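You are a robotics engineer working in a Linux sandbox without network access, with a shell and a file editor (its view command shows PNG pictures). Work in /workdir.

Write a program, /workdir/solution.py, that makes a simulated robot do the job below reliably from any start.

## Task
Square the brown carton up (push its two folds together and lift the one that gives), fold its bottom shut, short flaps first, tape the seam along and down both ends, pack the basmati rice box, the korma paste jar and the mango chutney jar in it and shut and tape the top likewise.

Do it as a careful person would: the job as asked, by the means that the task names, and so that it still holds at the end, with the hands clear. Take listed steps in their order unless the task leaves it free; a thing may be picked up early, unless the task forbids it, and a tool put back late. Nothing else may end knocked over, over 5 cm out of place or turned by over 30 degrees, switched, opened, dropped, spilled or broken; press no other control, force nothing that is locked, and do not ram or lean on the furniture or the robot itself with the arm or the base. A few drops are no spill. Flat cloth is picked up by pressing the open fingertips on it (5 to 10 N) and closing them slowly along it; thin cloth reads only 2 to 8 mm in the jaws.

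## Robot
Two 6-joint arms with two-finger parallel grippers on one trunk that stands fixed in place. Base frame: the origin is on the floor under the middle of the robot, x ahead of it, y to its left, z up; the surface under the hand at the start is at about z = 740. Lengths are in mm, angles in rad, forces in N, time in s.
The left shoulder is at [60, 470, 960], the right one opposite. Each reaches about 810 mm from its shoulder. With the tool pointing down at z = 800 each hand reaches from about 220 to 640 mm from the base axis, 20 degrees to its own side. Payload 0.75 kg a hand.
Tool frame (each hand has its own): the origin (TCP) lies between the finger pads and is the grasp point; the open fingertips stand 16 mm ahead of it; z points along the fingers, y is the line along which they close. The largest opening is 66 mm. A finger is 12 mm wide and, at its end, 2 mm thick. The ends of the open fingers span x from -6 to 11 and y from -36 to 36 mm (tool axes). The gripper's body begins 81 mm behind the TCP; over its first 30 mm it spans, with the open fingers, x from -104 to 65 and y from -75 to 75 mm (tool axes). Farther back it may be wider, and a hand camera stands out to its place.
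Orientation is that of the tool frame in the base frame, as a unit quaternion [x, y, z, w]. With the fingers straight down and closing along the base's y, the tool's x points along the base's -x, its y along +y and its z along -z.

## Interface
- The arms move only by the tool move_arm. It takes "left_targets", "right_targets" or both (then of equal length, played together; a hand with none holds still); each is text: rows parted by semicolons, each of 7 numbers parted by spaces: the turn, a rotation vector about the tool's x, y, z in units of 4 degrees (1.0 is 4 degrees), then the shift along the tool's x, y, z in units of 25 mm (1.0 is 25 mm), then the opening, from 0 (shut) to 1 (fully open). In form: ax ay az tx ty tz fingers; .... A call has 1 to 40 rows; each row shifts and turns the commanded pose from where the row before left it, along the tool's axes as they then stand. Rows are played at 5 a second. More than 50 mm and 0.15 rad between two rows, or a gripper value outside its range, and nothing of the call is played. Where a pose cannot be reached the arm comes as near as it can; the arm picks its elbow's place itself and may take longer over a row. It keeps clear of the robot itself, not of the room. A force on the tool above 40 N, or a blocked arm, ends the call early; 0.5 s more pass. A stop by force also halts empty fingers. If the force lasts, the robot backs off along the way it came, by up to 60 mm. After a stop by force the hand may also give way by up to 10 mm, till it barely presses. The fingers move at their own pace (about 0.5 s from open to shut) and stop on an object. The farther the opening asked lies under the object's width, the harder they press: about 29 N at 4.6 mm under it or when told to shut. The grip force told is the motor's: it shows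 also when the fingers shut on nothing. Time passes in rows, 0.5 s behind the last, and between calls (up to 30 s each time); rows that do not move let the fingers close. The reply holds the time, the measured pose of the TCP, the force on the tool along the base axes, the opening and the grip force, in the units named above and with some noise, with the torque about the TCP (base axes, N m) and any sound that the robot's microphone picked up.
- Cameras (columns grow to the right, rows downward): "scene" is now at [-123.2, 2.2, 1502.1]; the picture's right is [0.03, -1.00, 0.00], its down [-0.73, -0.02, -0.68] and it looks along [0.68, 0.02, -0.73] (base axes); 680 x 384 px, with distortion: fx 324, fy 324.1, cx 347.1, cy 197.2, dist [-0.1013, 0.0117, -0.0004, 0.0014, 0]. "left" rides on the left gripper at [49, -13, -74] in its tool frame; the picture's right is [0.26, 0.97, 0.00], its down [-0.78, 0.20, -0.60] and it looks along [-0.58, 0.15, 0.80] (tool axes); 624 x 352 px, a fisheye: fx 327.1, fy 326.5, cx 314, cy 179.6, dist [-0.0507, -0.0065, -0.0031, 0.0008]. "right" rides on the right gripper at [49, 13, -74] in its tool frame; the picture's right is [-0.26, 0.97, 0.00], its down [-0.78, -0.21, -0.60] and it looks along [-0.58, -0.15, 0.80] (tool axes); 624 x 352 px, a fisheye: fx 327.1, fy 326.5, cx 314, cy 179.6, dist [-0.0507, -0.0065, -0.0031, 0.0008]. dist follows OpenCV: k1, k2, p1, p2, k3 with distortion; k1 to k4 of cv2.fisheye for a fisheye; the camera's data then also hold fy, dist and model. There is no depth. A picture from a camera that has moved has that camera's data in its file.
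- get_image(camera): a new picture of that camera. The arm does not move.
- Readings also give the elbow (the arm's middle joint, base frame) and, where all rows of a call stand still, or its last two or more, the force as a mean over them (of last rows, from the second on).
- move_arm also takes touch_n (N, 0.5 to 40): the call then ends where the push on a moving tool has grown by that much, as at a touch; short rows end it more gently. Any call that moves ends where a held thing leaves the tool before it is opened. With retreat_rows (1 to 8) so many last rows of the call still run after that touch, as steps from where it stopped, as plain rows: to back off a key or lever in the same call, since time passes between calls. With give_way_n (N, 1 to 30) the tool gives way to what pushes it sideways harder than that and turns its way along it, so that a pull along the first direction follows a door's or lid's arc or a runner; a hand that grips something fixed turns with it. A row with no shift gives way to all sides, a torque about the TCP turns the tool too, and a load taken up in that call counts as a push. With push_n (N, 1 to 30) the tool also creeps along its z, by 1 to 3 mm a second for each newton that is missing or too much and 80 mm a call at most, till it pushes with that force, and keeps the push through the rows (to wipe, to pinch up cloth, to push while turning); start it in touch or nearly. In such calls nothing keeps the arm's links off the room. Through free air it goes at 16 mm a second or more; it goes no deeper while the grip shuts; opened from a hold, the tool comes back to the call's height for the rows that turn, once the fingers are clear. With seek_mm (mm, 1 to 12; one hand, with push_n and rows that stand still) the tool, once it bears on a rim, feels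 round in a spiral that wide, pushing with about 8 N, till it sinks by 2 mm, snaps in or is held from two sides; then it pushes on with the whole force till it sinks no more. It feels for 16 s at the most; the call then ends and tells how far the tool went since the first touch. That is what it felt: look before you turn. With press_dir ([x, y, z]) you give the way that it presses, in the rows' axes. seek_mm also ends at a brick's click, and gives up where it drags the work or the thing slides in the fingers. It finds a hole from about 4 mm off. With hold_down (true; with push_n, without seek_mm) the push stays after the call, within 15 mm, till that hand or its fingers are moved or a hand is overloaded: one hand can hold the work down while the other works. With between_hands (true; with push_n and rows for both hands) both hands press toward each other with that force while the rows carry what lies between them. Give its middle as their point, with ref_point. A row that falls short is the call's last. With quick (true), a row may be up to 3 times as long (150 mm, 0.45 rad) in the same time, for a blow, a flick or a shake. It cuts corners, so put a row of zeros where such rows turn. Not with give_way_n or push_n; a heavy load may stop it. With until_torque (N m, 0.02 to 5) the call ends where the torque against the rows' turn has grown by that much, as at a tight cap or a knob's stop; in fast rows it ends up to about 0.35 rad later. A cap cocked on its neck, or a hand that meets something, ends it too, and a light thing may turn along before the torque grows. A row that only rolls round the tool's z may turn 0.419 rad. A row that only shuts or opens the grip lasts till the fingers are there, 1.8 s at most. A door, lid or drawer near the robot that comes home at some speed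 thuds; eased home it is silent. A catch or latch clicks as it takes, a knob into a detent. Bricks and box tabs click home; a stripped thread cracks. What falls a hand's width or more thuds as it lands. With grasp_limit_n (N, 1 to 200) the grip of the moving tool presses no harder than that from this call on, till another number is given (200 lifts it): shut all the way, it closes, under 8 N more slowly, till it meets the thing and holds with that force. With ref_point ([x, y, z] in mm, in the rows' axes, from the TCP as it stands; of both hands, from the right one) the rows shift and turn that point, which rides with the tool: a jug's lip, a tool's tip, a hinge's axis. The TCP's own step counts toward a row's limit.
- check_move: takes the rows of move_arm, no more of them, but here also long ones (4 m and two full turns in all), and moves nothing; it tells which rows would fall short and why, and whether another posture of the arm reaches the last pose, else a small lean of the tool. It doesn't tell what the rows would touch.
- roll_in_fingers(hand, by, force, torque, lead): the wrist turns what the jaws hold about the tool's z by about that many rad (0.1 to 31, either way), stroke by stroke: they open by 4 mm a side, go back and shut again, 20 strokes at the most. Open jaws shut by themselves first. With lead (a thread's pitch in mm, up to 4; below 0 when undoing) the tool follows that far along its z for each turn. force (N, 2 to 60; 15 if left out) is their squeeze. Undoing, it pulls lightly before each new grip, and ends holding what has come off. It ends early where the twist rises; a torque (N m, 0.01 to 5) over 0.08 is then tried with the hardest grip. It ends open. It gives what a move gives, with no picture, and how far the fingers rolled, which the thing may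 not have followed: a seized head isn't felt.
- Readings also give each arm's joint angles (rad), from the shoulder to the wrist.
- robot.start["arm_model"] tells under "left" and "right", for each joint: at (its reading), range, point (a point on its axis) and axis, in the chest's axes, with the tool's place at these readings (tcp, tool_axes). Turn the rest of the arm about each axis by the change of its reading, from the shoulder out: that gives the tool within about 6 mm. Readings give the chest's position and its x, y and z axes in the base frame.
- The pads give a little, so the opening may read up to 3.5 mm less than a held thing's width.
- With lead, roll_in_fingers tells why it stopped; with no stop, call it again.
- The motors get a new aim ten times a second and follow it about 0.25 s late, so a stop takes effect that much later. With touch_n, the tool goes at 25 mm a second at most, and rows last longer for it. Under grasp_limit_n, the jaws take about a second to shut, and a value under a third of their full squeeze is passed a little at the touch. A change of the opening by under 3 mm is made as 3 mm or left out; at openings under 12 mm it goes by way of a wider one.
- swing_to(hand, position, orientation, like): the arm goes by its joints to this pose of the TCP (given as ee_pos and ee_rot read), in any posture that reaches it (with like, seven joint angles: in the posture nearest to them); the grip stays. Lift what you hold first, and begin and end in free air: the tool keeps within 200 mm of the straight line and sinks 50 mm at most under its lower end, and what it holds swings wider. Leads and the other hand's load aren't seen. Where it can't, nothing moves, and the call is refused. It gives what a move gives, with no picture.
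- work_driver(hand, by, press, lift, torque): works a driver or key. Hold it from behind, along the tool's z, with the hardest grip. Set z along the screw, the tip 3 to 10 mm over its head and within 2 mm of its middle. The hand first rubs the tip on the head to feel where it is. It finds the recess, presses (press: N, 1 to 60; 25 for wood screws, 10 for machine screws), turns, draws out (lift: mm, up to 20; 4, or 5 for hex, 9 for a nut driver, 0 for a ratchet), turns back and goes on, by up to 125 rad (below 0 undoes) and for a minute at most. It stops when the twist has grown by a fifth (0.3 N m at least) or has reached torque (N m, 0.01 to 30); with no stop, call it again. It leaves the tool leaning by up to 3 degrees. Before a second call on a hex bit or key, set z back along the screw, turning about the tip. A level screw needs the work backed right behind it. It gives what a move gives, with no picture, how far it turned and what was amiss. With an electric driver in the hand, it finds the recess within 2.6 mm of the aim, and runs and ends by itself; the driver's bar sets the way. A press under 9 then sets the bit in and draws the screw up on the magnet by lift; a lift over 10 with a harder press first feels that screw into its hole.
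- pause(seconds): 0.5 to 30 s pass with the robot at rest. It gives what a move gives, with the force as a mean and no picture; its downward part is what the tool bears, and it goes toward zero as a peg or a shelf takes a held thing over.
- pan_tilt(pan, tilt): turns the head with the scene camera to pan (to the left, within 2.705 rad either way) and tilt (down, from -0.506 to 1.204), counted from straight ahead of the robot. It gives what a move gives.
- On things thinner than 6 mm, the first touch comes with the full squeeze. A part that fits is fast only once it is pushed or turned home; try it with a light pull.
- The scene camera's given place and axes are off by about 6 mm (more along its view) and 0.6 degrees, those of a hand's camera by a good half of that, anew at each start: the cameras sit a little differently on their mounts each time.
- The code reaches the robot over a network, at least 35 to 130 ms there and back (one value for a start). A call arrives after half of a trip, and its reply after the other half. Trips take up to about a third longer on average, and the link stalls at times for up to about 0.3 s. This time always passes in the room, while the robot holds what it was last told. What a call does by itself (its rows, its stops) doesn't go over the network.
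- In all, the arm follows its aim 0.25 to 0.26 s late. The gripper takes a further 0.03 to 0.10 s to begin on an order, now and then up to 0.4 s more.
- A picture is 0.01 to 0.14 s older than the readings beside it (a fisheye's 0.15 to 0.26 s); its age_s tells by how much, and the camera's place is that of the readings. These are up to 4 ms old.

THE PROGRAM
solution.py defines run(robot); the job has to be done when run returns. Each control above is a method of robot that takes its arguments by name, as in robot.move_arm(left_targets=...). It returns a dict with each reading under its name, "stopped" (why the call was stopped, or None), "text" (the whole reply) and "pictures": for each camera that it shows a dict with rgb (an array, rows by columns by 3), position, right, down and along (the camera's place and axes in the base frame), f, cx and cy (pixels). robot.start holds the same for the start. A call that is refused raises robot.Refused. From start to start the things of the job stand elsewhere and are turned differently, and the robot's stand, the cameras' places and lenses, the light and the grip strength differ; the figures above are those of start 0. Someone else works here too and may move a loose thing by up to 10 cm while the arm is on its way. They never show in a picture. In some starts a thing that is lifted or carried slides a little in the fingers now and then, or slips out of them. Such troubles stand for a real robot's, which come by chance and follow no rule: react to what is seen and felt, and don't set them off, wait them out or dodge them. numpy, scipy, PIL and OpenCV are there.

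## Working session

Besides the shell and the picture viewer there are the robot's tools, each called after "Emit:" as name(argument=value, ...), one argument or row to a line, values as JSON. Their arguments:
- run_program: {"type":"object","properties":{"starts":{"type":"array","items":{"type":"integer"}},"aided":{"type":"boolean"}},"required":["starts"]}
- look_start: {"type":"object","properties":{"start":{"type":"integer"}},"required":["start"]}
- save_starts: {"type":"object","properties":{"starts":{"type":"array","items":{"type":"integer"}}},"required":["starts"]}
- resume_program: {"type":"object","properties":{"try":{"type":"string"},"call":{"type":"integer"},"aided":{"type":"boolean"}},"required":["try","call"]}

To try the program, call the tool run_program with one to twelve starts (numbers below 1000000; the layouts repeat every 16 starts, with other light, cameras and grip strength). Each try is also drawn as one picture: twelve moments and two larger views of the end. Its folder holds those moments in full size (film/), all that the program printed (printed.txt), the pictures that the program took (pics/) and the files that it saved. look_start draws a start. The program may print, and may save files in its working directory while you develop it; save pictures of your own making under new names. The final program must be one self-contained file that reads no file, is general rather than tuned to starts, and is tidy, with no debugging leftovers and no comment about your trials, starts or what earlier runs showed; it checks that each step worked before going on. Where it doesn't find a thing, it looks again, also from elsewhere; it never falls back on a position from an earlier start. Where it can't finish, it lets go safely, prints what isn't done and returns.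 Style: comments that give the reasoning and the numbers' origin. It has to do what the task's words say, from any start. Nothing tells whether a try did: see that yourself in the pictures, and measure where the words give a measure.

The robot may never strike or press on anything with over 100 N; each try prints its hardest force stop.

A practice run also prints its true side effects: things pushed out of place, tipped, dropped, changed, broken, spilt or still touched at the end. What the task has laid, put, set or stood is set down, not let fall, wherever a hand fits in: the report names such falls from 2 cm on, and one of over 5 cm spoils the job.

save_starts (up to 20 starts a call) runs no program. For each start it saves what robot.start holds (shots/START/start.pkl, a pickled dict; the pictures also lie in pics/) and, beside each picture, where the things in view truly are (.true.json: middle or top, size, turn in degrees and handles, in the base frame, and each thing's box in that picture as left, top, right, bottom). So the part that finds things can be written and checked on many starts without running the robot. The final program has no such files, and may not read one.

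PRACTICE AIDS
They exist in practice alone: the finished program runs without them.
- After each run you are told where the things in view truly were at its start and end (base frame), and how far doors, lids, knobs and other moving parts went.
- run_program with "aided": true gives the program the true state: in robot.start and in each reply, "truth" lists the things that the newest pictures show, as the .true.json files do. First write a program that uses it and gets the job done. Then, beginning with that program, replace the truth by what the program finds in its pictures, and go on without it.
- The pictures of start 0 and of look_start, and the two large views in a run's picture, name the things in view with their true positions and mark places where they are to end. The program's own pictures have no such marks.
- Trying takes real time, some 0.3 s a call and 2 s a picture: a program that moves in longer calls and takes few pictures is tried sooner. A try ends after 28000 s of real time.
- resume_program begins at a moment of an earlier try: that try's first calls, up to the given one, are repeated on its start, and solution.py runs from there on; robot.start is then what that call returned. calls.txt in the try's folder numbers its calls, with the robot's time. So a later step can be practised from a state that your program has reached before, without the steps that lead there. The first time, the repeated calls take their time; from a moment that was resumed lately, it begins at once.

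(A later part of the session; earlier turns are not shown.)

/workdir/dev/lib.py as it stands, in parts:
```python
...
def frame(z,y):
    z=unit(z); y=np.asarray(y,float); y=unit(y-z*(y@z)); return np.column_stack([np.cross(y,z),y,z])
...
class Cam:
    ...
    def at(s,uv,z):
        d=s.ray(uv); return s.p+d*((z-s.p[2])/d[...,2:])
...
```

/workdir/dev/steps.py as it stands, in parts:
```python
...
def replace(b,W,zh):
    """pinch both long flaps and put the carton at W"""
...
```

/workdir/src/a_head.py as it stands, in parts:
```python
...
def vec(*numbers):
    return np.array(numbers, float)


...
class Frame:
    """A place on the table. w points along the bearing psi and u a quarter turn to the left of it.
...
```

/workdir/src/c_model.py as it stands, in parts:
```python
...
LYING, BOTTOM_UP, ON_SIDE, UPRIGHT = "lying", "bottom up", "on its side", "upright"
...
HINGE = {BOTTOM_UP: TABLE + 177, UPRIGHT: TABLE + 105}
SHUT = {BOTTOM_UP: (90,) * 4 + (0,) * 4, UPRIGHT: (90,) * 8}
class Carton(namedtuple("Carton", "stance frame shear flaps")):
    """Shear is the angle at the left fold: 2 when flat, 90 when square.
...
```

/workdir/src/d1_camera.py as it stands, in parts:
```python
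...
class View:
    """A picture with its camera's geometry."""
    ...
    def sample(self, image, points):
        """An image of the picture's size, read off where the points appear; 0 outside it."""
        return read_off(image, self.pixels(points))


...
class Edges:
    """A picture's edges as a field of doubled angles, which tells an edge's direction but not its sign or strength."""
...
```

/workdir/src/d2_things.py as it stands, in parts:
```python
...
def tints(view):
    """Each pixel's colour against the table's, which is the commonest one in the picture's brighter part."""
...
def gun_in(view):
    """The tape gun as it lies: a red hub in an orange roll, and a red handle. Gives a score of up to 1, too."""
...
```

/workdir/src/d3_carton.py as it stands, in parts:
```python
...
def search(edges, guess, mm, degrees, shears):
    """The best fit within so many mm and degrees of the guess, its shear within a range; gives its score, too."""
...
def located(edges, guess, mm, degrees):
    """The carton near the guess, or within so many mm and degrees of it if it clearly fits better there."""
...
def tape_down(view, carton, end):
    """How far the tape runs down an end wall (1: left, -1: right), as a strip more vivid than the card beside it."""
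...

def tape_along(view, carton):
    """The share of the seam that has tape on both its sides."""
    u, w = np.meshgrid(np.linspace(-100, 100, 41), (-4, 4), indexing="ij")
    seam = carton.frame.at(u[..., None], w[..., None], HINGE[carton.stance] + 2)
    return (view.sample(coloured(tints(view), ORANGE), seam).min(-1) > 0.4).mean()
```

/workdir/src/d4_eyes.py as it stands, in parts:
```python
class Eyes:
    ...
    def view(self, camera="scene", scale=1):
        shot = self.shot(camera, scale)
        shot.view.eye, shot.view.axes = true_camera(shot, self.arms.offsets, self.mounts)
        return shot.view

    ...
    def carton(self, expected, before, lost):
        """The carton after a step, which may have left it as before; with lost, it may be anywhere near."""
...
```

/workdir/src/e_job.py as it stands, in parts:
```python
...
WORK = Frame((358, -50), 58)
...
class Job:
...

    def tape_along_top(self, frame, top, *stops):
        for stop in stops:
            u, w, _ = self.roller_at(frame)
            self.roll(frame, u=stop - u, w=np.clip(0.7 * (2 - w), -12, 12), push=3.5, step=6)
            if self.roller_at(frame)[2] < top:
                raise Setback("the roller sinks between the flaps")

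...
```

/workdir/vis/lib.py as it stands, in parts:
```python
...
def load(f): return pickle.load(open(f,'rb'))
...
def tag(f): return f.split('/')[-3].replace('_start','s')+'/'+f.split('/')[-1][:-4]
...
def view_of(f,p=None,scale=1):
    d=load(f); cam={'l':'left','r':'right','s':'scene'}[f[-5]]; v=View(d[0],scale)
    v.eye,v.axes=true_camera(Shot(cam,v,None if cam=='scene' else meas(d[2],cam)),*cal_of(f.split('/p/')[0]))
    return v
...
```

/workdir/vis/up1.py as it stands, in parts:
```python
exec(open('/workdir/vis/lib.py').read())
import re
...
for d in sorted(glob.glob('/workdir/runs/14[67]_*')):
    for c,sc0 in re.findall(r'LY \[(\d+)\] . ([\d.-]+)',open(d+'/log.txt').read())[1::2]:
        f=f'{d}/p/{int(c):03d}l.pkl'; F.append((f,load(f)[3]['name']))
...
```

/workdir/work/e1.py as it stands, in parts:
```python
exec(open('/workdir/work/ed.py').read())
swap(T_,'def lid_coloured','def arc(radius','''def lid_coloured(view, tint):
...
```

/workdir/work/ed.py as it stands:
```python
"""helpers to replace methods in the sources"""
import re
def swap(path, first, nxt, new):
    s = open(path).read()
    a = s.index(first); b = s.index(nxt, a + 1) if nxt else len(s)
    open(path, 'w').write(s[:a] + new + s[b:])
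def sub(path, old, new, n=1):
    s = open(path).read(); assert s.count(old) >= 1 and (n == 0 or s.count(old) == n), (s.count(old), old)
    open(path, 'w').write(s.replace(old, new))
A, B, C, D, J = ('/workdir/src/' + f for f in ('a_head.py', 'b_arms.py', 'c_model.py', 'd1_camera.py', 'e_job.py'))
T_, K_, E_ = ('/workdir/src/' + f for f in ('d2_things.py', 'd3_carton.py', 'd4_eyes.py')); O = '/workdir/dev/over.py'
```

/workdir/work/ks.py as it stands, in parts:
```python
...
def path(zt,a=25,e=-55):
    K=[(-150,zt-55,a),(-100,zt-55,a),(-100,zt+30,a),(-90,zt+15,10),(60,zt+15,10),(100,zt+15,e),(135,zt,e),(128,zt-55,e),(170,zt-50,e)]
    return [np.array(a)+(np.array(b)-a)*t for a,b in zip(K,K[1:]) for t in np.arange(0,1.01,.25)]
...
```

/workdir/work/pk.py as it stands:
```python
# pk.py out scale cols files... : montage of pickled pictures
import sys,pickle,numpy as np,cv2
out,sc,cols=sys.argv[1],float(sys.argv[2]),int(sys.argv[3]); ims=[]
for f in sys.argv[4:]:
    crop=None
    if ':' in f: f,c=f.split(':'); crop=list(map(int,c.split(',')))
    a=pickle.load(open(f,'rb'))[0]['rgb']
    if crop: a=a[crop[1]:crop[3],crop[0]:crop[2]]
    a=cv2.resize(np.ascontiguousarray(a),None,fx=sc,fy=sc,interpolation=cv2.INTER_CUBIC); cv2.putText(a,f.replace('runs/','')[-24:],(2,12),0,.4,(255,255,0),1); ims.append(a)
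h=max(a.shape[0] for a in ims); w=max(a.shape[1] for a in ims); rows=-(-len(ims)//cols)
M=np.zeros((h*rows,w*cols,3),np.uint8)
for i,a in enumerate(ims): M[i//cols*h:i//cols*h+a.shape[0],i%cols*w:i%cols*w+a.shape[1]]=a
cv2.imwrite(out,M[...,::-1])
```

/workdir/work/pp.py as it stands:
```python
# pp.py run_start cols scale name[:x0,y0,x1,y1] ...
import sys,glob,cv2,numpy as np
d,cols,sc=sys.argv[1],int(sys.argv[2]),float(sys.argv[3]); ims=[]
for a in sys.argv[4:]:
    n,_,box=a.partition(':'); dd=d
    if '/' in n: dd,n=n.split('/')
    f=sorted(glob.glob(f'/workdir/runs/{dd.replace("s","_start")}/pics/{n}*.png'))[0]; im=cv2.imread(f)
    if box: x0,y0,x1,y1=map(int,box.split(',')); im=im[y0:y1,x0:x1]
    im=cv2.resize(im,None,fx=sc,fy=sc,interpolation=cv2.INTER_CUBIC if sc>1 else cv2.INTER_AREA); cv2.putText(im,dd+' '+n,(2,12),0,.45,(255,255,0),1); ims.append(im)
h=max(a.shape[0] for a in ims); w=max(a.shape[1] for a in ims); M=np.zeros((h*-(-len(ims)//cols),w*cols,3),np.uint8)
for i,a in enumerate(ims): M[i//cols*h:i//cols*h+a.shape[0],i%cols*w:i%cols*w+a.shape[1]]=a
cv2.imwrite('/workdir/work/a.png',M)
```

View /workdir/work/a.png

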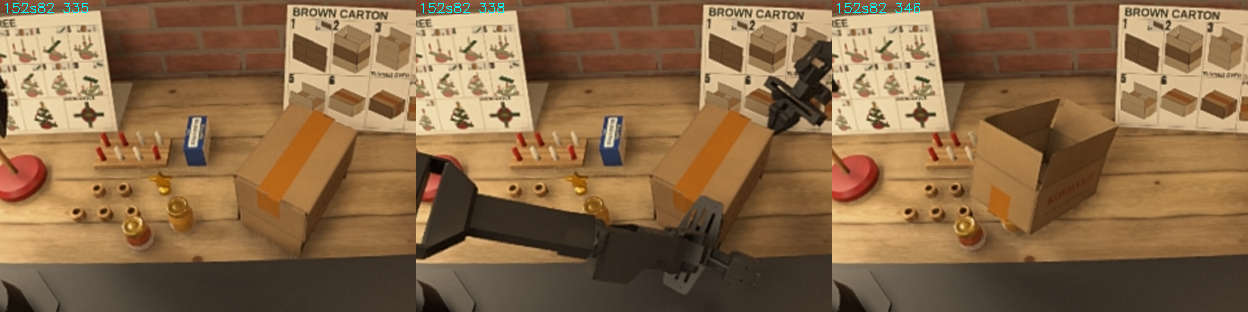

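```bash
cd /workdir && python3 work/pp.py 152s85 4 2.2 317:280,160,420,300 386:280,160,420,300 455:280,160,420,300 527:280,160,420,300 152s82/164:280,150,420,290 152s82/179:280,150,420,290 152s82/212:280,150,420,290 152s82/242:280,150,420,290; grep -n "def tints" -A12 src/d*.py | cut -d- -f3- ; grep -n "def coloured" -A6 src/d*.py | cut -d- -f3-; grep -n "ORANGE" src/d2_things.py | head -2
```

```text
src/d2_things.py:13:def tints(view):
    """Each pixel's colour against the table's, which is the commonest one in the picture's brighter part."""
    red, green, blue = np.moveaxis(np.log(blurred(view.rgb, 0.6) + 10), -1, 0)
    tint = np.dstack([red - green, green - blue])
    near = bright = tint[red >= np.percentile(red, 60)]
    for _ in range(3):
        misses = (abs(bright - np.median(near, 0)) / (0.1, 0.15)).max(-1)
        near = bright[misses <= max(1, misses.min())]
    return tint - np.median(near, 0)


def coloured(tint, colour):
    """1 where a picture has the colour, fading to 0 beyond the colour's spread."""
src/d2_things.py:24:def coloured(tint, colour):
    """1 where a picture has the colour, fading to 0 beyond the colour's spread."""
    middle, spread = colour
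    return np.float32(np.clip(0.5 + 2 * (1 - np.linalg.norm((tint - middle) / spread, axis=-1)), 0, 1))


def lid_coloured(view, tint):
10:ORANGE = ((0.33, 0.6), (0.2, 0.35))
195:    red, orange = coloured(tint, RED), coloured(tint, ORANGE)
```

View /workdir/work/a.png

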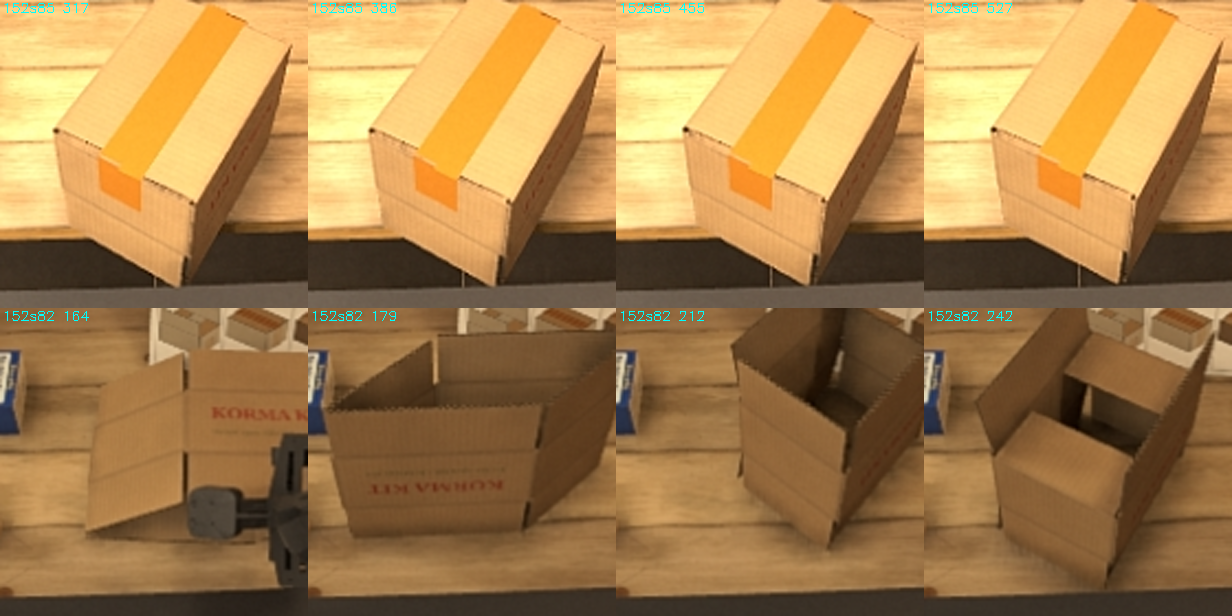

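```bash
cd /workdir && grep -n "tape_on" -B1 -A8 dev/over.py | cut -c1-220 | head -40; sed -n 43,60p vis/lib.py
```

```text
107-after(Eyes, 'good_under_hand', lambda r, n, g: r_good(n, r), 'good'); after(Eyes, 'room', lambda *a: '')
108:after(Eyes, 'gun', r_gun); after(Eyes, 'gun_under_hand', r_gun, 'gun hover'); after(Eyes, 'roller', r_roller); after(Eyes, 'tape_on', lambda r, c: r)
109-_find = Eyes.find
110-def find(s, what, hand, detect, least, view=None):
111-    def told(v):
112-        r = detect(v); print(f'      {what} score {r[0]:.2f}' + (' LOW' if r[0] < least else '')); return r
113-    return _find(s, what, hand, told, least, view)
114-Eyes.find = find
115-import warnings; warnings.simplefilter("ignore")
116-JOB = []
def revive(o):
    if isinstance(o, dict): return globals()[o['_t']](*map(revive, o['a'])) if '_t' in o else {k: revive(v) for k, v in o.items()}
    if type(o) in (list, tuple): return type(o)(map(revive, o))
    return o
```

```bash
cd /workdir && cat > vis/ta1.py <<'EOF'
exec(open('/workdir/vis/lib.py').read())
import re
def new(view, carton):
    u, w = np.meshgrid(np.linspace(-100, 100, 41), (-4, 4, -52, 52), indexing="ij")
    vivid = view.sample(tints(view), carton.frame.at(u[..., None], w[..., None], HINGE[carton.stance] + 2)).sum(-1)
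    d = vivid[:, :2].min(1) - np.median(vivid[:, 2:], 0).max()
    t=view.sample(tints(view), carton.frame.at(u[..., None], w[..., None], HINGE[carton.stance] + 2))[:,:2].reshape(-1,2)
    return np.percentile(d,[5,50]), np.median(t,0)
rows=[]
for d in sorted(glob.glob('/workdir/runs/13[016]_*')+glob.glob('/workdir/runs/148_*')):
    L=open(d+'/log.txt').read().split('\n'); c=None
    for l in L:
        m=re.search(r'\[(\d+)\] carton \S+ (bottom up|upright) \[ *([\d.-]+) +([\d.-]+) *\] psi ([\d.-]+) .*true +sh \d+ \[(.*?)\]',l)
        if m: c=m
        m=re.search(r'\[(\d+)\] tape_on \S+ (.*)',l)
        if m and c:
            f=f'{d}/p/{int(c[1]):03d}s.pkl'
            if not os.path.exists(f): continue
            C=Carton(c[2],Frame((float(c[3]),float(c[4])),float(c[5])),90,(0,)*8); v=view_of(f)
            fl=[int(x) for x in c[6].split()]; shut=min(fl[2:4] if c[2]==BOTTOM_UP else fl[6:])>85
            p,t=new(v,C); rows.append((shut,*p.round(2),*t.round(2),round(tape_along(v,C),2),tag(f),re.findall(r'[\d.]+',m[2].replace('float64',''))[1:]))
for sh in (False,True):
    R=[r for r in rows if r[0]==sh]; R.sort(key=lambda r:r[1] if sh else -r[2]); print(sh,len(R))
    for r in R[:8]: print('  ',*r[1:])
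R=[r for r in rows if r[0]]; print(np.min([r[3:5] for r in R],0),np.max([r[3:5] for r in R],0)); print(sorted(int(r[7][0]) for r in R)[:10],sorted(int(r[7][1]) for r in R)[:10])
EOF
python3 vis/ta1.py; cat runs/152_start85/pics/317_scene.json | head -c 600; sed -n '/^class View/,/def pixels/p' src/d1_camera.py
```

```text
False 113
   -0.2 0.0 0.06 0.07 0.0 130s45/140s ['0', '0']
   -0.14 -0.0 0.08 0.08 0.0 136s61/149s ['0', '0']
   -0.11 -0.01 0.07 0.06 0.0 148s79/251s ['0', '0']
   -0.12 -0.02 0.07 0.06 0.0 131s52/160s ['0', '0']
   -0.11 -0.02 0.05 0.06 0.0 136s44/177s ['0', '0']
   -0.13 -0.02 0.05 0.06 0.0 136s68/160s ['0', '0']
   -0.13 -0.03 0.07 0.04 0.0 130s40/242s ['0', '0']
   -0.51 -0.03 0.04 0.01 0.0 130s53/386s ['0', '0']
True 68
   -0.03 0.84 0.27 0.69 0.85 130s45/419s ['0.8536585365853658', '68', '68']
   -0.03 0.85 0.27 0.71 0.73 136s58/230s ['0.7317073170731707', '68', '62']
   -0.03 0.84 0.27 0.7 0.63 136s58/520s ['0.6341463414634146', '68', '68']
   -0.02 0.86 0.24 0.69 0.68 130s50/267s ['0.6829268292682927', '66', '60']
   -0.02 0.85 0.24 0.69 0.71 130s50/325s ['0.7073170731707317', '66', '60']
   -0.02 0.85 0.25 0.7 0.83 131s51/231s ['0.8292682926829268', '68', '62']
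   -0.02 0.85 0.25 0.7 0.83 131s51/371s ['0.8292682926829268', '68', '60']
   -0.02 0.83 0.27 0.69 0.66 136s58/592s ['0.6585365853658537', '68', '68']
[0.2 0.7] [0.3 0.7]
{"position": [-126.6, -3.2, 1497.1], "right": [-0.0399, -0.9992, 0.0], "down": [-0.7697, 0.0307, -0.6377], "along": [0.6372, -0.0255, -0.7703], "f": 347.3, "cx": 347.1, "cy": 197.2, "fy": 347.3, "dist": [-0.1013, 0.0117, -0.0004, 0.0014, 0], "model": "radial", "age_s": 0.027}class View:
    """A picture with its camera's geometry."""

    def __init__(self, picture, scale=1):
        self.rgb = cv2.resize(np.float32(picture["rgb"]), None, fx=scale, fy=scale, interpolation=cv2.INTER_AREA)
        self.eye = vec(*picture["position"])
        a, _, b = np.linalg.svd(np.column_stack([picture["right"], picture["down"], picture["along"]]))
        self.axes = a @ b
        self.focal = scale * vec(picture["f"], picture["fy"])
        self.middle = scale * (vec(picture["cx"], picture["cy"]) + 0.5) - 0.5
        self.dist, self.fisheye = vec(*picture["dist"]), picture["model"] == "fisheye"

    def pixels(self, points):Traceback (most recent call last):
  File "/workdir/vis/ta1.py", line 25, in <module>
    R=[r for r in rows if r[0]]; print(np.min([r[3:5] for r in R],0),np.max([r[3:5] for r in R],0)); print(sorted(int(r[7][0]) for r in R)[:10],sorted(int(r[7][1]) for r in R)[:10])
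                                                                                                           ~~~~~~^^^^^^^^^^^^^^^^^^^^^^^^^
  File "/workdir/vis/ta1.py", line 25, in <genexpr>
    R=[r for r in rows if r[0]]; print(np.min([r[3:5] for r in R],0),np.max([r[3:5] for r in R],0)); print(sorted(int(r[7][0]) for r in R)[:10],sorted(int(r[7][1]) for r in R)[:10])
                                                                                                                  ~~~^^^^^^^^^
ValueError: invalid literal for int() with base 10: '1.0'
```

```bash
cd /workdir && python3 - <<'EOF'
exec(open('/workdir/work/ed.py').read())
s=open(K_).read(); i=s.index('def tape_along')
open(K_,'w').write(s[:i]+'''def tape_along(view, carton):
    """The share of the seam that has tape on both its sides. Glare changes the tape's hue, but it stays more vivid than card."""
    u, w = np.meshgrid(np.linspace(-100, 100, 41), (-4, 4, -52, 52), indexing="ij")
    vivid = view.sample(tints(view), carton.frame.at(u[..., None], w[..., None], HINGE[carton.stance] + 2)).sum(-1)
    return (vivid[:, :2].min(1) > max(0, *np.median(vivid[:, 2:], 0)) + 0.35).mean()
''')
exec(open('/workdir/vis/lib.py').read())
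import json
for n in (317,386,527):
    p=json.load(open(f'runs/152_start85/pics/{n}_scene.json')); p['rgb']=cv2.imread(f'runs/152_start85/pics/{n}_scene.png')[...,::-1]
    v=View(p); sc,c=located(Edges(v),Carton(BOTTOM_UP,WORK,90,SHUT[BOTTOM_UP]),60,12)
    pts=c.frame.at(np.zeros((3,1)),vec(0,-52,52)[:,None],HINGE[BOTTOM_UP])
    print(n,round(sc),tape_along(v,c),tape_down(v,c,1),v.sample(tints(v),pts).round(2).tolist(),v.sample(v.rgb,pts)[0], gun_in(v)[0])
EOF
./bld patience=6
```

```text
Traceback (most recent call last):
  File "<stdin>", line 13, in <module>
NameError: name 'WORK' is not defined
```

Emit:
run_program(
  starts=[82,85,86],
  aided=true,
)

```text
start 82: the program ran to its end; ended at 1088 s after 487 calls; force stops 0; side effects: none; picture: runs/153_start82/film.png
truly, at the start (base frame, mm): brown carton middle [401.0, -248.0, 742.0], turned -102.0 degrees; basmati rice box middle [400.0, 42.0, 773.0], turned 103.0 degrees; brown carton inside top [357.0, -239.0, 818.0], turned -102.0 degrees; korma paste jar middle [312.0, 194.0, 773.0], turned 125.0 degrees; mango chutney jar middle [545.0, 93.0, 773.0], turned -130.0 degrees; lid middle [312.0, 194.0, 802.0], turned 125.0 degrees; lid middle [545.0, 93.0, 802.0], turned -130.0 degrees; gold star middle [395.0, 245.0, 777.0], turned -90.0 degrees; brown carton left wall middle [408.0, -214.0, 748.0], turned to 2.0 degrees (shut 90.0, open 0.0); brown carton left bottom flap middle [325.0, -196.0, 748.0], turned to 0.0 degrees (shut 90.0, open 0.0); brown carton front bottom flap middle [314.0, -229.0, 742.0], turned to 0.0 degrees (shut 90.0, open 0.0); red candle middle [482.0, 273.0, 773.0], turned 90.0 degrees; brown carton left top flap middle [491.0, -232.0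, 748.0], turned to 0.0 degrees (shut 90.0, open 0.0); brown carton front top flap middle [487.0, -267.0, 742.0], turned to 0.0 degrees (shut 90.0, open 0.0); brown carton back wall middle [369.0, -395.0, 751.0], turned to 178.0 degrees (shut 90.0, open 0.0); wooden bead middle [330.0, 306.0, 752.0], turned 90.0 degrees
truly, at the end (base frame, mm): brown carton middle [395.0, 10.0, 792.0], turned -31.0 degrees; wooden bead middle [330.0, 430.0, 752.0], turned 90.0 degrees; wooden bead middle [330.0, 368.0, 752.0], turned 90.0 degrees; wooden bead middle [392.0, 399.0, 752.0], turned 90.0 degrees; red candle middle [482.0, 408.0, 773.0], turned 90.0 degrees; wooden bead middle [392.0, 337.0, 752.0], turned 90.0 degrees; wooden bead middle [330.0, 306.0, 752.0], turned 90.0 degrees; white candle middle [482.0, 363.0, 773.0], turned 90.0 degrees; red tree stand middle [435.0, 610.0, 855.0], turned -90.0 degrees; red candle middle [527.0, 408.0, 773.0], turned 90.0 degrees; red tape gun middle [462.0, -616.0, 769.0], turned 10.0 degrees; white candle middle [482.0, 318.0, 773.0], turned 90.0 degrees; gold star middle [395.0, 244.0, 777.0], turned -90.0 degrees; red candle middle [527.0, 363.0, 773.0], turned 90.0 degrees; red candle middle [482.0, 273.0, 773.0], turned 90.0 degrees; candle holder middle [505.0, 340.0, 748.0], turned -90.0 degrees
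truly, parts that move: brown carton left wall turns from 90 (shut) to 0 (open) degrees: 2 at the start, 2 to 135 on the way, 87.4 at the end; brown carton left bottom flap turns from 90 (shut) to 0 (open) degrees: 0 at the start, -1.3 to 149.7 on the way, 89.7 at the end; brown carton front bottom flap turns from 90 (shut) to 0 (open) degrees: 0 at the start, -1.5 to 90.3 on the way, 90 at the end; brown carton left top flap turns from 90 (shut) to 0 (open) degrees: 0 at the start, -72.6 to 108.4 on the way, 90 at the end; brown carton front top flap turns from 90 (shut) to 0 (open) degrees: 0 at the start, -69.1 to 90.3 on the way, 90.3 at the end; brown carton back wall turns from 90 (shut) to 0 (open) degrees: 178 at the start, 45 to 178 on the way, 92.6 at the end; brown carton back bottom flap turns from 90 (shut) to 0 (open) degrees: 0 at the start, -3.2 to 90.3 on the way, 90 at the end; brown carton back top flap turns from 90 (shut) to 0 (open) degrees: 0 at the start, -81.9 to 90.4 on the way, 90.2 at the end

start 85: the program ran to its end; ended at 1118 s after 545 calls; force stops 0; side effects: none; picture: runs/153_start85/film.png
truly, at the start (base frame, mm): brown carton middle [477.0, -84.0, 742.0], turned -108.0 degrees; basmati rice box middle [664.0, 201.0, 773.0], turned -175.0 degrees; brown carton inside top [435.0, -70.0, 818.0], turned -108.0 degrees; korma paste jar middle [383.0, 107.0, 773.0], turned -79.0 degrees; mango chutney jar middle [548.0, 132.0, 773.0], turned 138.0 degrees; lid middle [383.0, 107.0, 802.0], turned -79.0 degrees; gold star middle [495.0, 345.0, 777.0], turned -90.0 degrees; lid middle [548.0, 132.0, 802.0], turned 138.0 degrees; brown carton front bottom flap middle [393.0, -57.0, 742.0], turned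 to 0.0 degrees (shut 90.0, open 0.0); brown carton back bottom flap middle [347.0, -200.0, 751.0], turned to 0.0 degrees (shut 90.0, open 0.0); brown carton left bottom flap middle [407.0, -25.0, 748.0], turned to 0.0 degrees (shut 90.0, open 0.0); wooden bead middle [430.0, 406.0, 752.0], turned 90.0 degrees; brown carton back wall middle [432.0, -227.0, 751.0], turned to 178.0 degrees (shut 90.0, open 0.0); brown carton left wall middle [488.0, -50.0, 748.0], turned to 2.0 degrees (shut 90.0, open 0.0); red candle middle [582.0, 373.0, 773.0], turned 90.0 degrees; wooden bead middle [492.0, 437.0, 752.0], turned 90.0 degrees
truly, at the end (base frame, mm): brown carton middle [392.0, 12.0, 792.0], turned -33.0 degrees; wooden bead middle [430.0, 468.0, 752.0], turned 90.0 degrees; wooden bead middle [430.0, 406.0, 752.0], turned 90.0 degrees; wooden bead middle [430.0, 530.0, 752.0], turned 90.0 degrees; wooden bead middle [492.0, 437.0, 752.0], turned 90.0 degrees; wooden bead middle [492.0, 499.0, 752.0], turned 90.0 degrees; gold star middle [495.0, 345.0, 777.0], turned -90.0 degrees; red tape gun middle [498.0, -497.0, 769.0], turned 14.0 degrees; white candle middle [582.0, 463.0, 773.0], turned 90.0 degrees; red candle middle [582.0, 508.0, 773.0], turned 90.0 degrees; white candle middle [582.0, 418.0, 773.0], turned 90.0 degrees; red candle middle [582.0, 373.0, 773.0], turned 90.0 degrees; red candle middle [627.0, 463.0, 773.0], turned 90.0 degrees; candle holder middle [605.0, 440.0, 748.0], turned -90.0 degrees; red candle middle [627.0, 508.0, 773.0], turned 90.0 degrees; white candle middle [627.0, 418.0, 773.0], turned 90.0 degrees
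truly, parts that move: brown carton front bottom flap turns from 90 (shut) to 0 (open) degrees: 0 at the start, -0.5 to 90.3 on the way, 90 at the end; brown carton back bottom flap turns from 90 (shut) to 0 (open) degrees: 0 at the start, -2.9 to 90.3 on the way, 90 at the end; brown carton left bottom flap turns from 90 (shut) to 0 (open) degrees: 0 at the start, -0.6 to 150.4 on the way, 89.8 at the end; brown carton back wall turns from 90 (shut) to 0 (open) degrees: 178 at the start, 45 to 178 on the way, 92.6 at the end; brown carton left wall turns from 90 (shut) to 0 (open) degrees: 2 at the start, 2 to 135 on the way, 87.4 at the end; brown carton left top flap turns from 90 (shut) to 0 (open) degrees: 0 at the start, -74.3 to 111.3 on the way, 90 at the end; brown carton front top flap turns from 90 (shut) to 0 (open) degrees: 0 at the start, -71.9 to 90.3 on the way, 90.3 at the end; brown carton back top flap turns from 90 (shut) to 0 (open) degrees: 0 at the start, -79.7 to 90.4 on the way, 90.2 at the end

start 86: the program ran to its end; ended at 305 s after 204 calls; force stops 0; side effects: none; picture: runs/153_start86/film.png
truly, at the start (base frame, mm): brown carton middle [445.0, -205.0, 742.0], turned -90.0 degrees; basmati rice box middle [490.0, -28.0, 773.0], turned -100.0 degrees; brown carton inside top [400.0, -205.0, 818.0], turned -90.0 degrees; korma paste jar middle [604.0, 99.0, 773.0], turned 142.0 degrees; mango chutney jar middle [493.0, 167.0, 773.0], turned 62.0 degrees; lid middle [493.0, 167.0, 802.0], turned 62.0 degrees; gold star middle [445.0, 245.0, 777.0], turned -90.0 degrees; wooden bead middle [380.0, 306.0, 752.0], turned 90.0 degrees; brown carton left bottom flap middle [360.0, -170.0, 748.0], turned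 to 0.0 degrees (shut 90.0, open 0.0); brown carton front bottom flap middle [356.0, -205.0, 742.0], turned to 0.0 degrees (shut 90.0, open 0.0); lid middle [604.0, 99.0, 802.0], turned 142.0 degrees; brown carton left wall middle [445.0, -170.0, 748.0], turned to 2.0 degrees (shut 90.0, open 0.0); red candle middle [532.0, 273.0, 773.0], turned 90.0 degrees; wooden bead middle [442.0, 337.0, 752.0], turned 90.0 degrees; wooden bead middle [380.0, 368.0, 752.0], turned 90.0 degrees; white candle middle [532.0, 318.0, 773.0], turned 90.0 degrees
truly, at the end (base frame, mm): basmati rice box middle [581.0, -28.0, 773.0], turned -103.0 degrees; brown carton inside top [400.0, -205.0, 818.0], turned -90.0 degrees; korma paste jar middle [372.0, 223.0, 773.0], turned -163.0 degrees; mango chutney jar middle [493.0, 167.0, 773.0], turned 62.0 degrees; brown carton left top flap middle [530.0, -170.0, 748.0], turned to 0.0 degrees (shut 90.0, open 0.0); lid middle [493.0, 167.0, 802.0], turned 62.0 degrees; brown carton front top flap middle [534.0, -205.0, 742.0], turned to 0.0 degrees (shut 90.0, open 0.0); brown carton left wall middle [445.0, -170.0, 748.0], turned to 2.0 degrees (shut 90.0, open 0.0); brown carton left bottom flap middle [360.0, -170.0, 748.0], turned to 0.0 degrees (shut 90.0, open 0.0); carton leaflet middle [732.0, -280.0, 873.0], turned -90.0 degrees; white candle middle [577.0, 273.0, 773.0], turned 90.0 degrees; red candle middle [532.0, 273.0, 773.0], turned 90.0 degrees; gold star middle [445.0, 245.0, 777.0], turned -90.0 degrees; brown carton front bottom flap middle [356.0, -205.0, 742.0], turned to 0.0 degrees (shut 90.0, open 0.0); lid middle [372.0, 223.0, 802.0], turned -163.0 degrees; brown carton back bottom flap middle [356.0, -355.0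, 751.0], turned to 0.0 degrees (shut 90.0, open 0.0)
truly, parts that move: brown carton left bottom flap turns from 90 (shut) to 0 (open) degrees: 0 at the start, 0 to 0 on the way, 0 at the end; brown carton front bottom flap turns from 90 (shut) to 0 (open) degrees: 0 at the start, 0 to 0 on the way, 0 at the end; brown carton left wall turns from 90 (shut) to 0 (open) degrees: 2 at the start, 2 to 2 on the way, 2 at the end; brown carton back bottom flap turns from 90 (shut) to 0 (open) degrees: 0 at the start, 0 to 0 on the way, 0 at the end; brown carton back wall turns from 90 (shut) to 0 (open) degrees: 178 at the start, 178 to 178 on the way, 178 at the end; brown carton left top flap turns from 90 (shut) to 0 (open) degrees: 0 at the start, 0 to 0 on the way, 0 at the end; brown carton front top flap turns from 90 (shut) to 0 (open) degrees: 0 at the start, 0 to 0 on the way, 0 at the end; brown carton back top flap turns from 90 (shut) to 0 (open) degrees: 0 at the start, 0 to 0 on the way, 0 at the end
```

```bash
cd /workdir; ./st | cut -c1-260
```

```text
## 153_start82 1:calibrate 2:room 3:room 4:fetch 5:fetch 6:open_up 7:stand_up 8:short 9:long 10:tape 11:g 12:ok 13:tip_over 14:set_upright 15:splay 16:pack 17:pack 18:pack 19:top 20:tape 21:g 22:ok done 
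## 153_start85 1:calibrate 2:room 3:room 4:room 5:fetch 6:fetch 7:open_up 8:stand_up 9:short 10:long 11:tape 12:g 13:g 14:ok 15:tip_over 16:set_upright 17:splay 18:pack 19:right_good 20:pack 21:pack 22:pack 23:top 24:tape 25:g 26:ok done 
    >>[271] heard: thud
!! [271] row 40 (right hand): the held thing left the tool :: play:290 < swing:333 < put_gun_back:1914 < tape:2082
!! [349] a finger stands on the rice box :: pick:1375 < pack:1519
## 153_start86 1:calibrate 2:room 3:room 4:right_good 5:room 6:right_good 7:room 8:right_good 9:room 10:right_good 11:room 12:right_good 13:room 14:right_good 15:room 
   [4] carton EYE-OFF [ 3.9 15.3] 0.9
!! [67] the rice box is not under the hand :: good_under_hand:1115 < pick:1364 < make_room:1495
!! [89] the rice box is not under the hand :: good_under_hand:1115 < pick:1364 < make_room:1495
!! [112] a finger stands on the rice box :: pick:1375 < make_room:1495
!! [135] a finger stands on the rice box :: pick:1375 < make_room:1495
!! [158] a finger stands on the rice box :: pick:1375 < make_room:1495
!! [181] a finger stands on the rice box :: pick:1375 < make_room:1495
!! END [203] GiveUp('patience') :: count:2307
```

```bash
cd /workdir && W=130 ./sl 86 3 3 153 | head -8; W=130 ./sl 86 7 7 153 | head -12; W=130 ./sl 85 18 18 153 | head -11 | cut -d'|' -f1; python3 work/pp.py 153s86 3 0.68 $(grep -o '^!! \[[0-9]*\] the rice' runs/153_start86/log.txt | tr -dc '0-9\n' | head -0) 2>/dev/null; ls runs/153_start86/p | grep l.pkl | tr '\n' ' '; ls runs/153_start85/p | grep '3[3-4].l.pkl'
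```

```text
== 3 make_room @61 t=118 real 111
 [64] room 0.1s: 
 [65] l [490 -17 973] e[-5 3 -13] F[-11 11 -3] w66.0 | (445,-205) 0 lw=2
 [66] l [492 -17 844] e[-3 3 -10] F[-13 15 0] w66.0 | (445,-205) 0 lw=2
make_room: the rice box is not under the hand
!! [67] the rice box is not under the hand :: good_under_hand:1115 < pick:1364 < make_room:1495
 [69] l [494 -19 1008] e[-1 0 -32] F[7 -8 -2] w66.0 | (445,-205) 0 lw=2
 [70] r [299 -470 1052] e[-1 0 -8] F[0 0 -6] w66.0 | (445,-205) 0 lw=2
== 7 make_room @104 t=173 real 157
 [107] room 0.1s: 
 [108] l [581 -13 967] e[-2 1 -15] F[-12 12 -2] w66.0 | (445,-205) 0 lw=2
 [109] l [580 -12 847] e[-3 2 -13] F[-11 12 3] w66.0 | (445,-205) -0 lw=2
 [110] good_under_hand 0.4s: r [586.6 -32.5 -1.2] 76 err [6.6 -5.5] -1 z 773 tilt 0
 [111] l [579 -25 847] e[-3 2 -13] F[-7 7 3] w66.0 | (445,-205) 0 lw=2
 [112] l [586 -31 843] e[4 -4 23] F[-4 4 18] w64.7 | (445,-205) 0 lw=2
make_room: a finger stands on the rice box
!! [112] a finger stands on the rice box :: pick:1375 < make_room:1495
 [114] l [581 -28 1003] e[0 -1 -37] F[3 -4 -6] w66.0 | (445,-205) 0 lw=2
 [115] r [299 -470 1053] e[-1 0 -7] F[1 0 -5] w66.0 | (445,-205) 0 lw=2
 [116] l [302 469 1057] e[-279 496 17] F[7 0 2] w66.0 | 
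== 18 pack @342 t=700 real 702
 [345] l [336 346 986] e[-1 2 -1] F[-1 0 4] w65.7 
 [346] l [338 344 845] e[1 0 0] F[2 -1 4] w65.7 
 [347] good_under_hand 0.4s: r [350.5 357.4 -0.5] 90 err [-14.5 -11.6] 1 z 773 tilt 0
 [348] l [344 359 841] e[-5 1 -4] F[-8 3 1] w65.7 
 [349] l [358 357 819] e[9 0 8] F[-4 2 24] w65.9 
pack: a finger stands on the rice box
!! [349] a finger stands on the rice box :: pick:1375 < pack:1519
 [351] l [349 357 1027] e[-1 -1 -13] F[1 -1 -6] w65.7 
 [352] r [299 -469 1053] e[-1 1 -7] F[1 1 -6] 
 [353] l [303 469 1057] e[-47 111 17] F[9 0 4] w65.7 
008l.pkl 012l.pkl 016l.pkl 020l.pkl 024l.pkl 028l.pkl 032l.pkl 036l.pkl 045l.pkl 067l.pkl 078l.pkl 081l.pkl 089l.pkl 100l.pkl 103l.pkl 110l.pkl 123l.pkl 126l.pkl 133l.pkl 146l.pkl 149l.pkl 156l.pkl 169l.pkl 172l.pkl 179l.pkl 192l.pkl 195l.pkl 203l.pkl 347l.pkl
```

```bash
cd /workdir && python3 work/pk.py work/a.png 0.66 2 runs/153_start86/p/067l.pkl runs/153_start86/p/089l.pkl runs/153_start86/p/110l.pkl runs/153_start85/p/347l.pkl; grep " goods " runs/153_start86/log.txt | cut -c1-200 | head -4;  grep -c . /dev/null; grep -h "^!! .*\(under the hand\|finger stands\|not in the jaws\)" runs/13[016]*/log.txt runs/148*/log.txt runs/150*/log.txt | sed 's/\[[0-9]*\]//; s/::.*//' | sort | uniq -c; sed -n '/^def rice_in/,/^def top_in/p' src/d2_things.py
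```

```text
   [41] goods 0.3s: r [499.5 -24.8   0. ] 80 err [9.5 3.2] 0 z 773 tilt 0 | k [605. 101.   0.] 0 err [1. 2.] 0 z 773 tilt 0 | m [498. 167.   0.] 0 err [5. 0.] 0 z 773 tilt 0
   [63] goods 0.3s: r [499.5 -24.8   0. ] 80 err [9.5 3.2] 0 z 773 tilt 0 | k [386. 223.   0.] 0 err [14.  0.] 0 z 773 tilt 0 | m [499. 167.   0.] 0 err [6. 0.] 0 z 773 tilt 0
   [84] goods 0.3s: r [591.  -21.8   0. ] 79 err [11.   5.2] 2 z 773 tilt 0 | k [386. 223.   0.] 0 err [14.  0.] 0 z 773 tilt 0 | m [496. 169.   0.] 0 err [3. 2.] 0 z 773 tilt 0
   [106] goods 0.3s: r [591.  -21.8   0. ] 79 err [11.   5.2] 2 z 773 tilt 0 | k [380. 223.   0.] 0 err [8. 0.] 0 z 773 tilt 0 | m [498. 167.   0.] 0 err [5. 0.] 0 z 773 tilt 0
0
      7 !!  the rice box is not under the hand 
def rice_in(view):
    """The only blue thing: a box with blue ends and a blue and white top. Gives a score of about 1, too."""
    tint = tints(view)
    blue, cool = coloured(tint, BLUE), coloured(tint, COOL)
    spots = np.insert(GOODS_AREA, 2, TABLE + 45, 1)
    rough = spots[view.sample(blurred(blue, 12), spots).argmax()]
    if view.sample(blurred(blue, 12), rough[None])[0] < 0.04:
        return 0, None
    sight, (long, short) = rough - view.eye, RICE_HALF
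    shares = np.linspace(-0.92, 0.92, 10)
    top, left, right = (patch(us, long * shares, GOOD_TOP) for us in (short * shares, short + vec(2, 7), -short - vec(2, 7)))
    end = patch(short * shares, -long, np.interp(shares, (-1, 1), (TABLE, GOOD_TOP)))

    def score(places):
        # Behind the top is the table. The near end counts by how large it appears, compared with the top.
        askew = places[:, 2] - bearing(sight)
        behind = np.where(askew < 0, shows(view, cool, left, places), shows(view, cool, right, places))
        size = cos(askew) * norm(level(sight)) * (GOOD_TOP - TABLE) / (-2 * long * sight[2])
        return shows(view, cool, top, places) - behind / 2 + size * (shows(view, blue, end, places) - 0.5)

    fit, (x, y, yaw, _) = climb(score, lattice((*rough[:2], bearing(sight), 0), (60, 48, 90, 0), (10, 8, 9, 0)), (6, 6, 10, 0), 3)
    return fit, Good(vec(x, y, 0), yaw)


def top_in(view, name, good):
```

View /workdir/work/a.png

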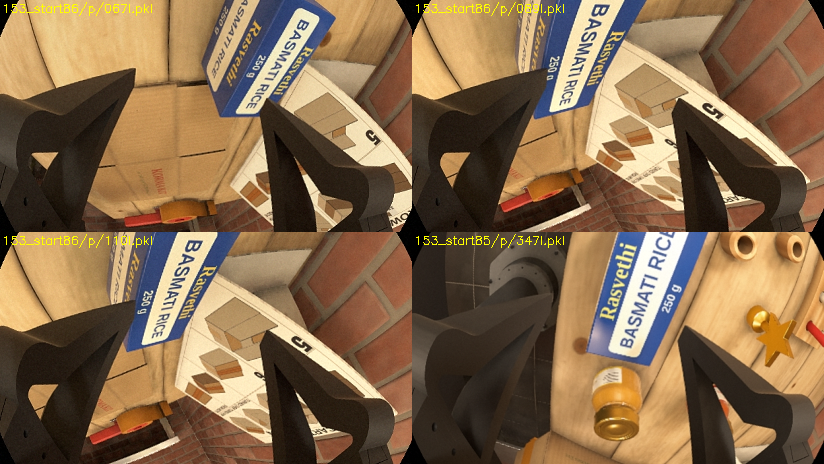

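```bash
cd /workdir && grep -h "^!! .*moved" runs/1[2-5]*/log.txt | wc -l; grep -l "^!! .*moved" runs/1[2-5]*/log.txt | tr '\n' ' '; B=230,90,480,310; python3 work/pp.py 152s82 5 1.0 182:$B 188:$B 190:$B 192:$B 194:$B 212:$B 222:$B 224:$B 251:$B 329:$B
```

```text
13
runs/127_start42/log.txt runs/127_start50/log.txt runs/127_start54/log.txt runs/127_start55/log.txt runs/133_start43/log.txt runs/148_start77/log.txt 
```

View /workdir/work/a.png

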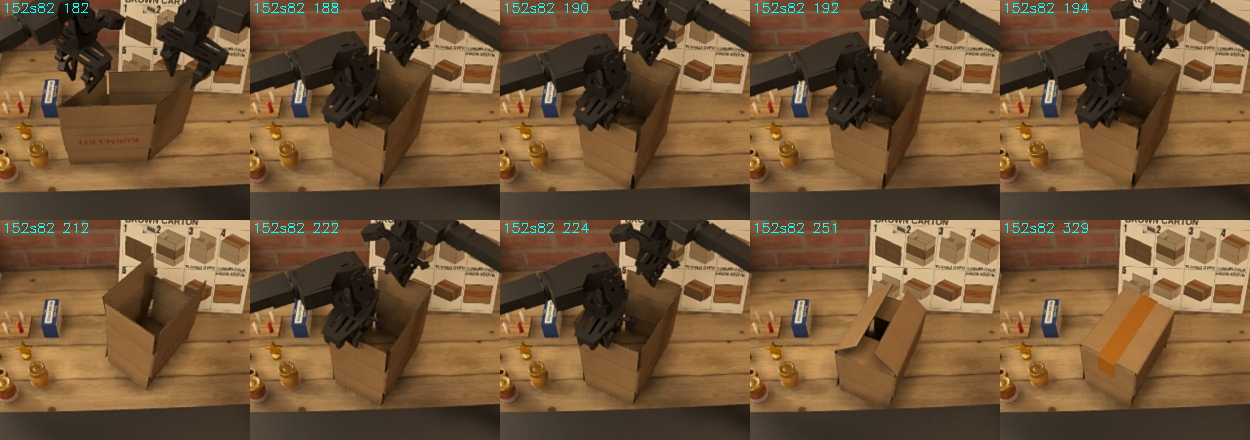

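```bash
cd /workdir && wc -l src/*.py && grep -n "def " src/e_job.py
```

```text
   105 src/a_head.py
   286 src/b_arms.py
    43 src/c_model.py
    81 src/d1_camera.py
   109 src/d1_check.py
   267 src/d2_things.py
   143 src/d3_carton.py
   133 src/d4_eyes.py
  1008 src/e_job.py
  2175 total
18:def both(make):
22:def on_flap(hand, frame, outward, half, hinge, angle, radius, lean, camera, gap=6, aside=0):
29:def on_short_flap(hand, frame, stance, angle, radius, lean, push=0, camera=-135, **more):
36:def on_long_flap(hand, frame, stance, angle, radius=60, gap=6, up=0):
43:def pinching(frame, point, pitch, swung=0):
52:    def __init__(self, robot):
64:    def expect(self, **changes):
67:    def look(self, lost=False):
71:    def look_past_hands(self, **changes):
75:    def calibrate(self):
78:    def confirm(self):
83:    def to_do(self):
88:    def next_step(self):
120:    def work(self):
126:    def go_on(self, lost):
141:    def count(self, name):
146:    def put_back(self):
155:    def stand_back(self):
177:    def grip_on(name, good):
185:    def pick(self, name):
217:    def put(self, foot, height, over, aside=np.zeros(3)):
225:        def above(step):
241:    def in_carton(self, point):
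244:    def right_good(self):
263:    def tip_up(self, name, edge, way):
275:        def at(ahead, up):
287:    def off_the_work(self, points):
294:    def too_far(self, name):
298:    def in_the_way(self, name):
305:    def parking(self, name, room):
325:    def make_room(self):
334:        def awkward(pose):
349:    def pack(self):
364:    def at_folds(frame, shear=0, push=0, gap=0, up=0, jaws=13):
382:    def land_at_folds(self, frame, hands, **hold):
392:    def through(self, offsets, *ways, **options):
395:    def drag(self, frame, place, spots):
399:        def on_top(frame, up):
420:    def fetch(self):
428:    def span(self):
432:    def close_in(self, frame, hold):
454:    def open_up(self):
463:        def stage(shear, push=0, **more):
482:    def stand_up(self):
490:        def flap(tilt, up=0):
516:    def pinch_short_flaps(self):
525:        def plain(frame, shear, s, angle=0):
533:        def poses(frame, shear, up=0, flaps=(0, 0)):
534:            def pose(h, s):
551:    def steer(self, poses):
562:    def square(self):
580:    def let_crease_set(self):
584:    def catch_up(self, frame):
596:    def fold_short_bottom(self):
610:        def way(hand, *stages, **more):
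613:        def by_outer_finger(*stages):
651:    def fold_long_bottom(self):
666:    def splay(self):
675:            def way(*stages):
685:    def fold_top(self):
689:        def short(hand, *stages, **more):
714:    def slant_of(gun):
718:    def take_gun(self, gun, leaned=True):
725:        def grip_on(gun):
745:    def put_gun_back(self):
756:    def tidy_gun(self):
769:    def gun_pose(self, frame, u, w, z, tilt):
775:    def gun_in_reach(self, frame, pose):
778:    def roller_at(self, frame):
782:    def roll(self, frame, u=0, w=0, z=0, tilt=0, yaw=0, push=0, step=5, rest=0):
793:    def roller_on_end(self, frame, end, push):
806:    def press_on_end(self, frame, end, push):
813:    def roll_on_end(self, frame, end, push, height):
821:    def tape_up_right_end(self, frame, top):
850:    def tape_along_top(self, frame, top, *stops):
857:    def tape_down_left_end(self, frame, top):
876:    def hold_seam(self, top):
883:        def over(frame):
894:    def tape(self):
917:    def note_tape(self):
922:    def taping_step(self):
929:    def take_by_the_ends(self, w, z):
936:        def poses(frame, w, z, gap=-17):
947:        def through(*stages, **options):
954:    def slide_home(self, mm=14, degrees=4):
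968:    def tip_over(self):
977:    def set_upright(self):
980:        def pose(frame, w, z, pitch):
1002:def run(robot):
```

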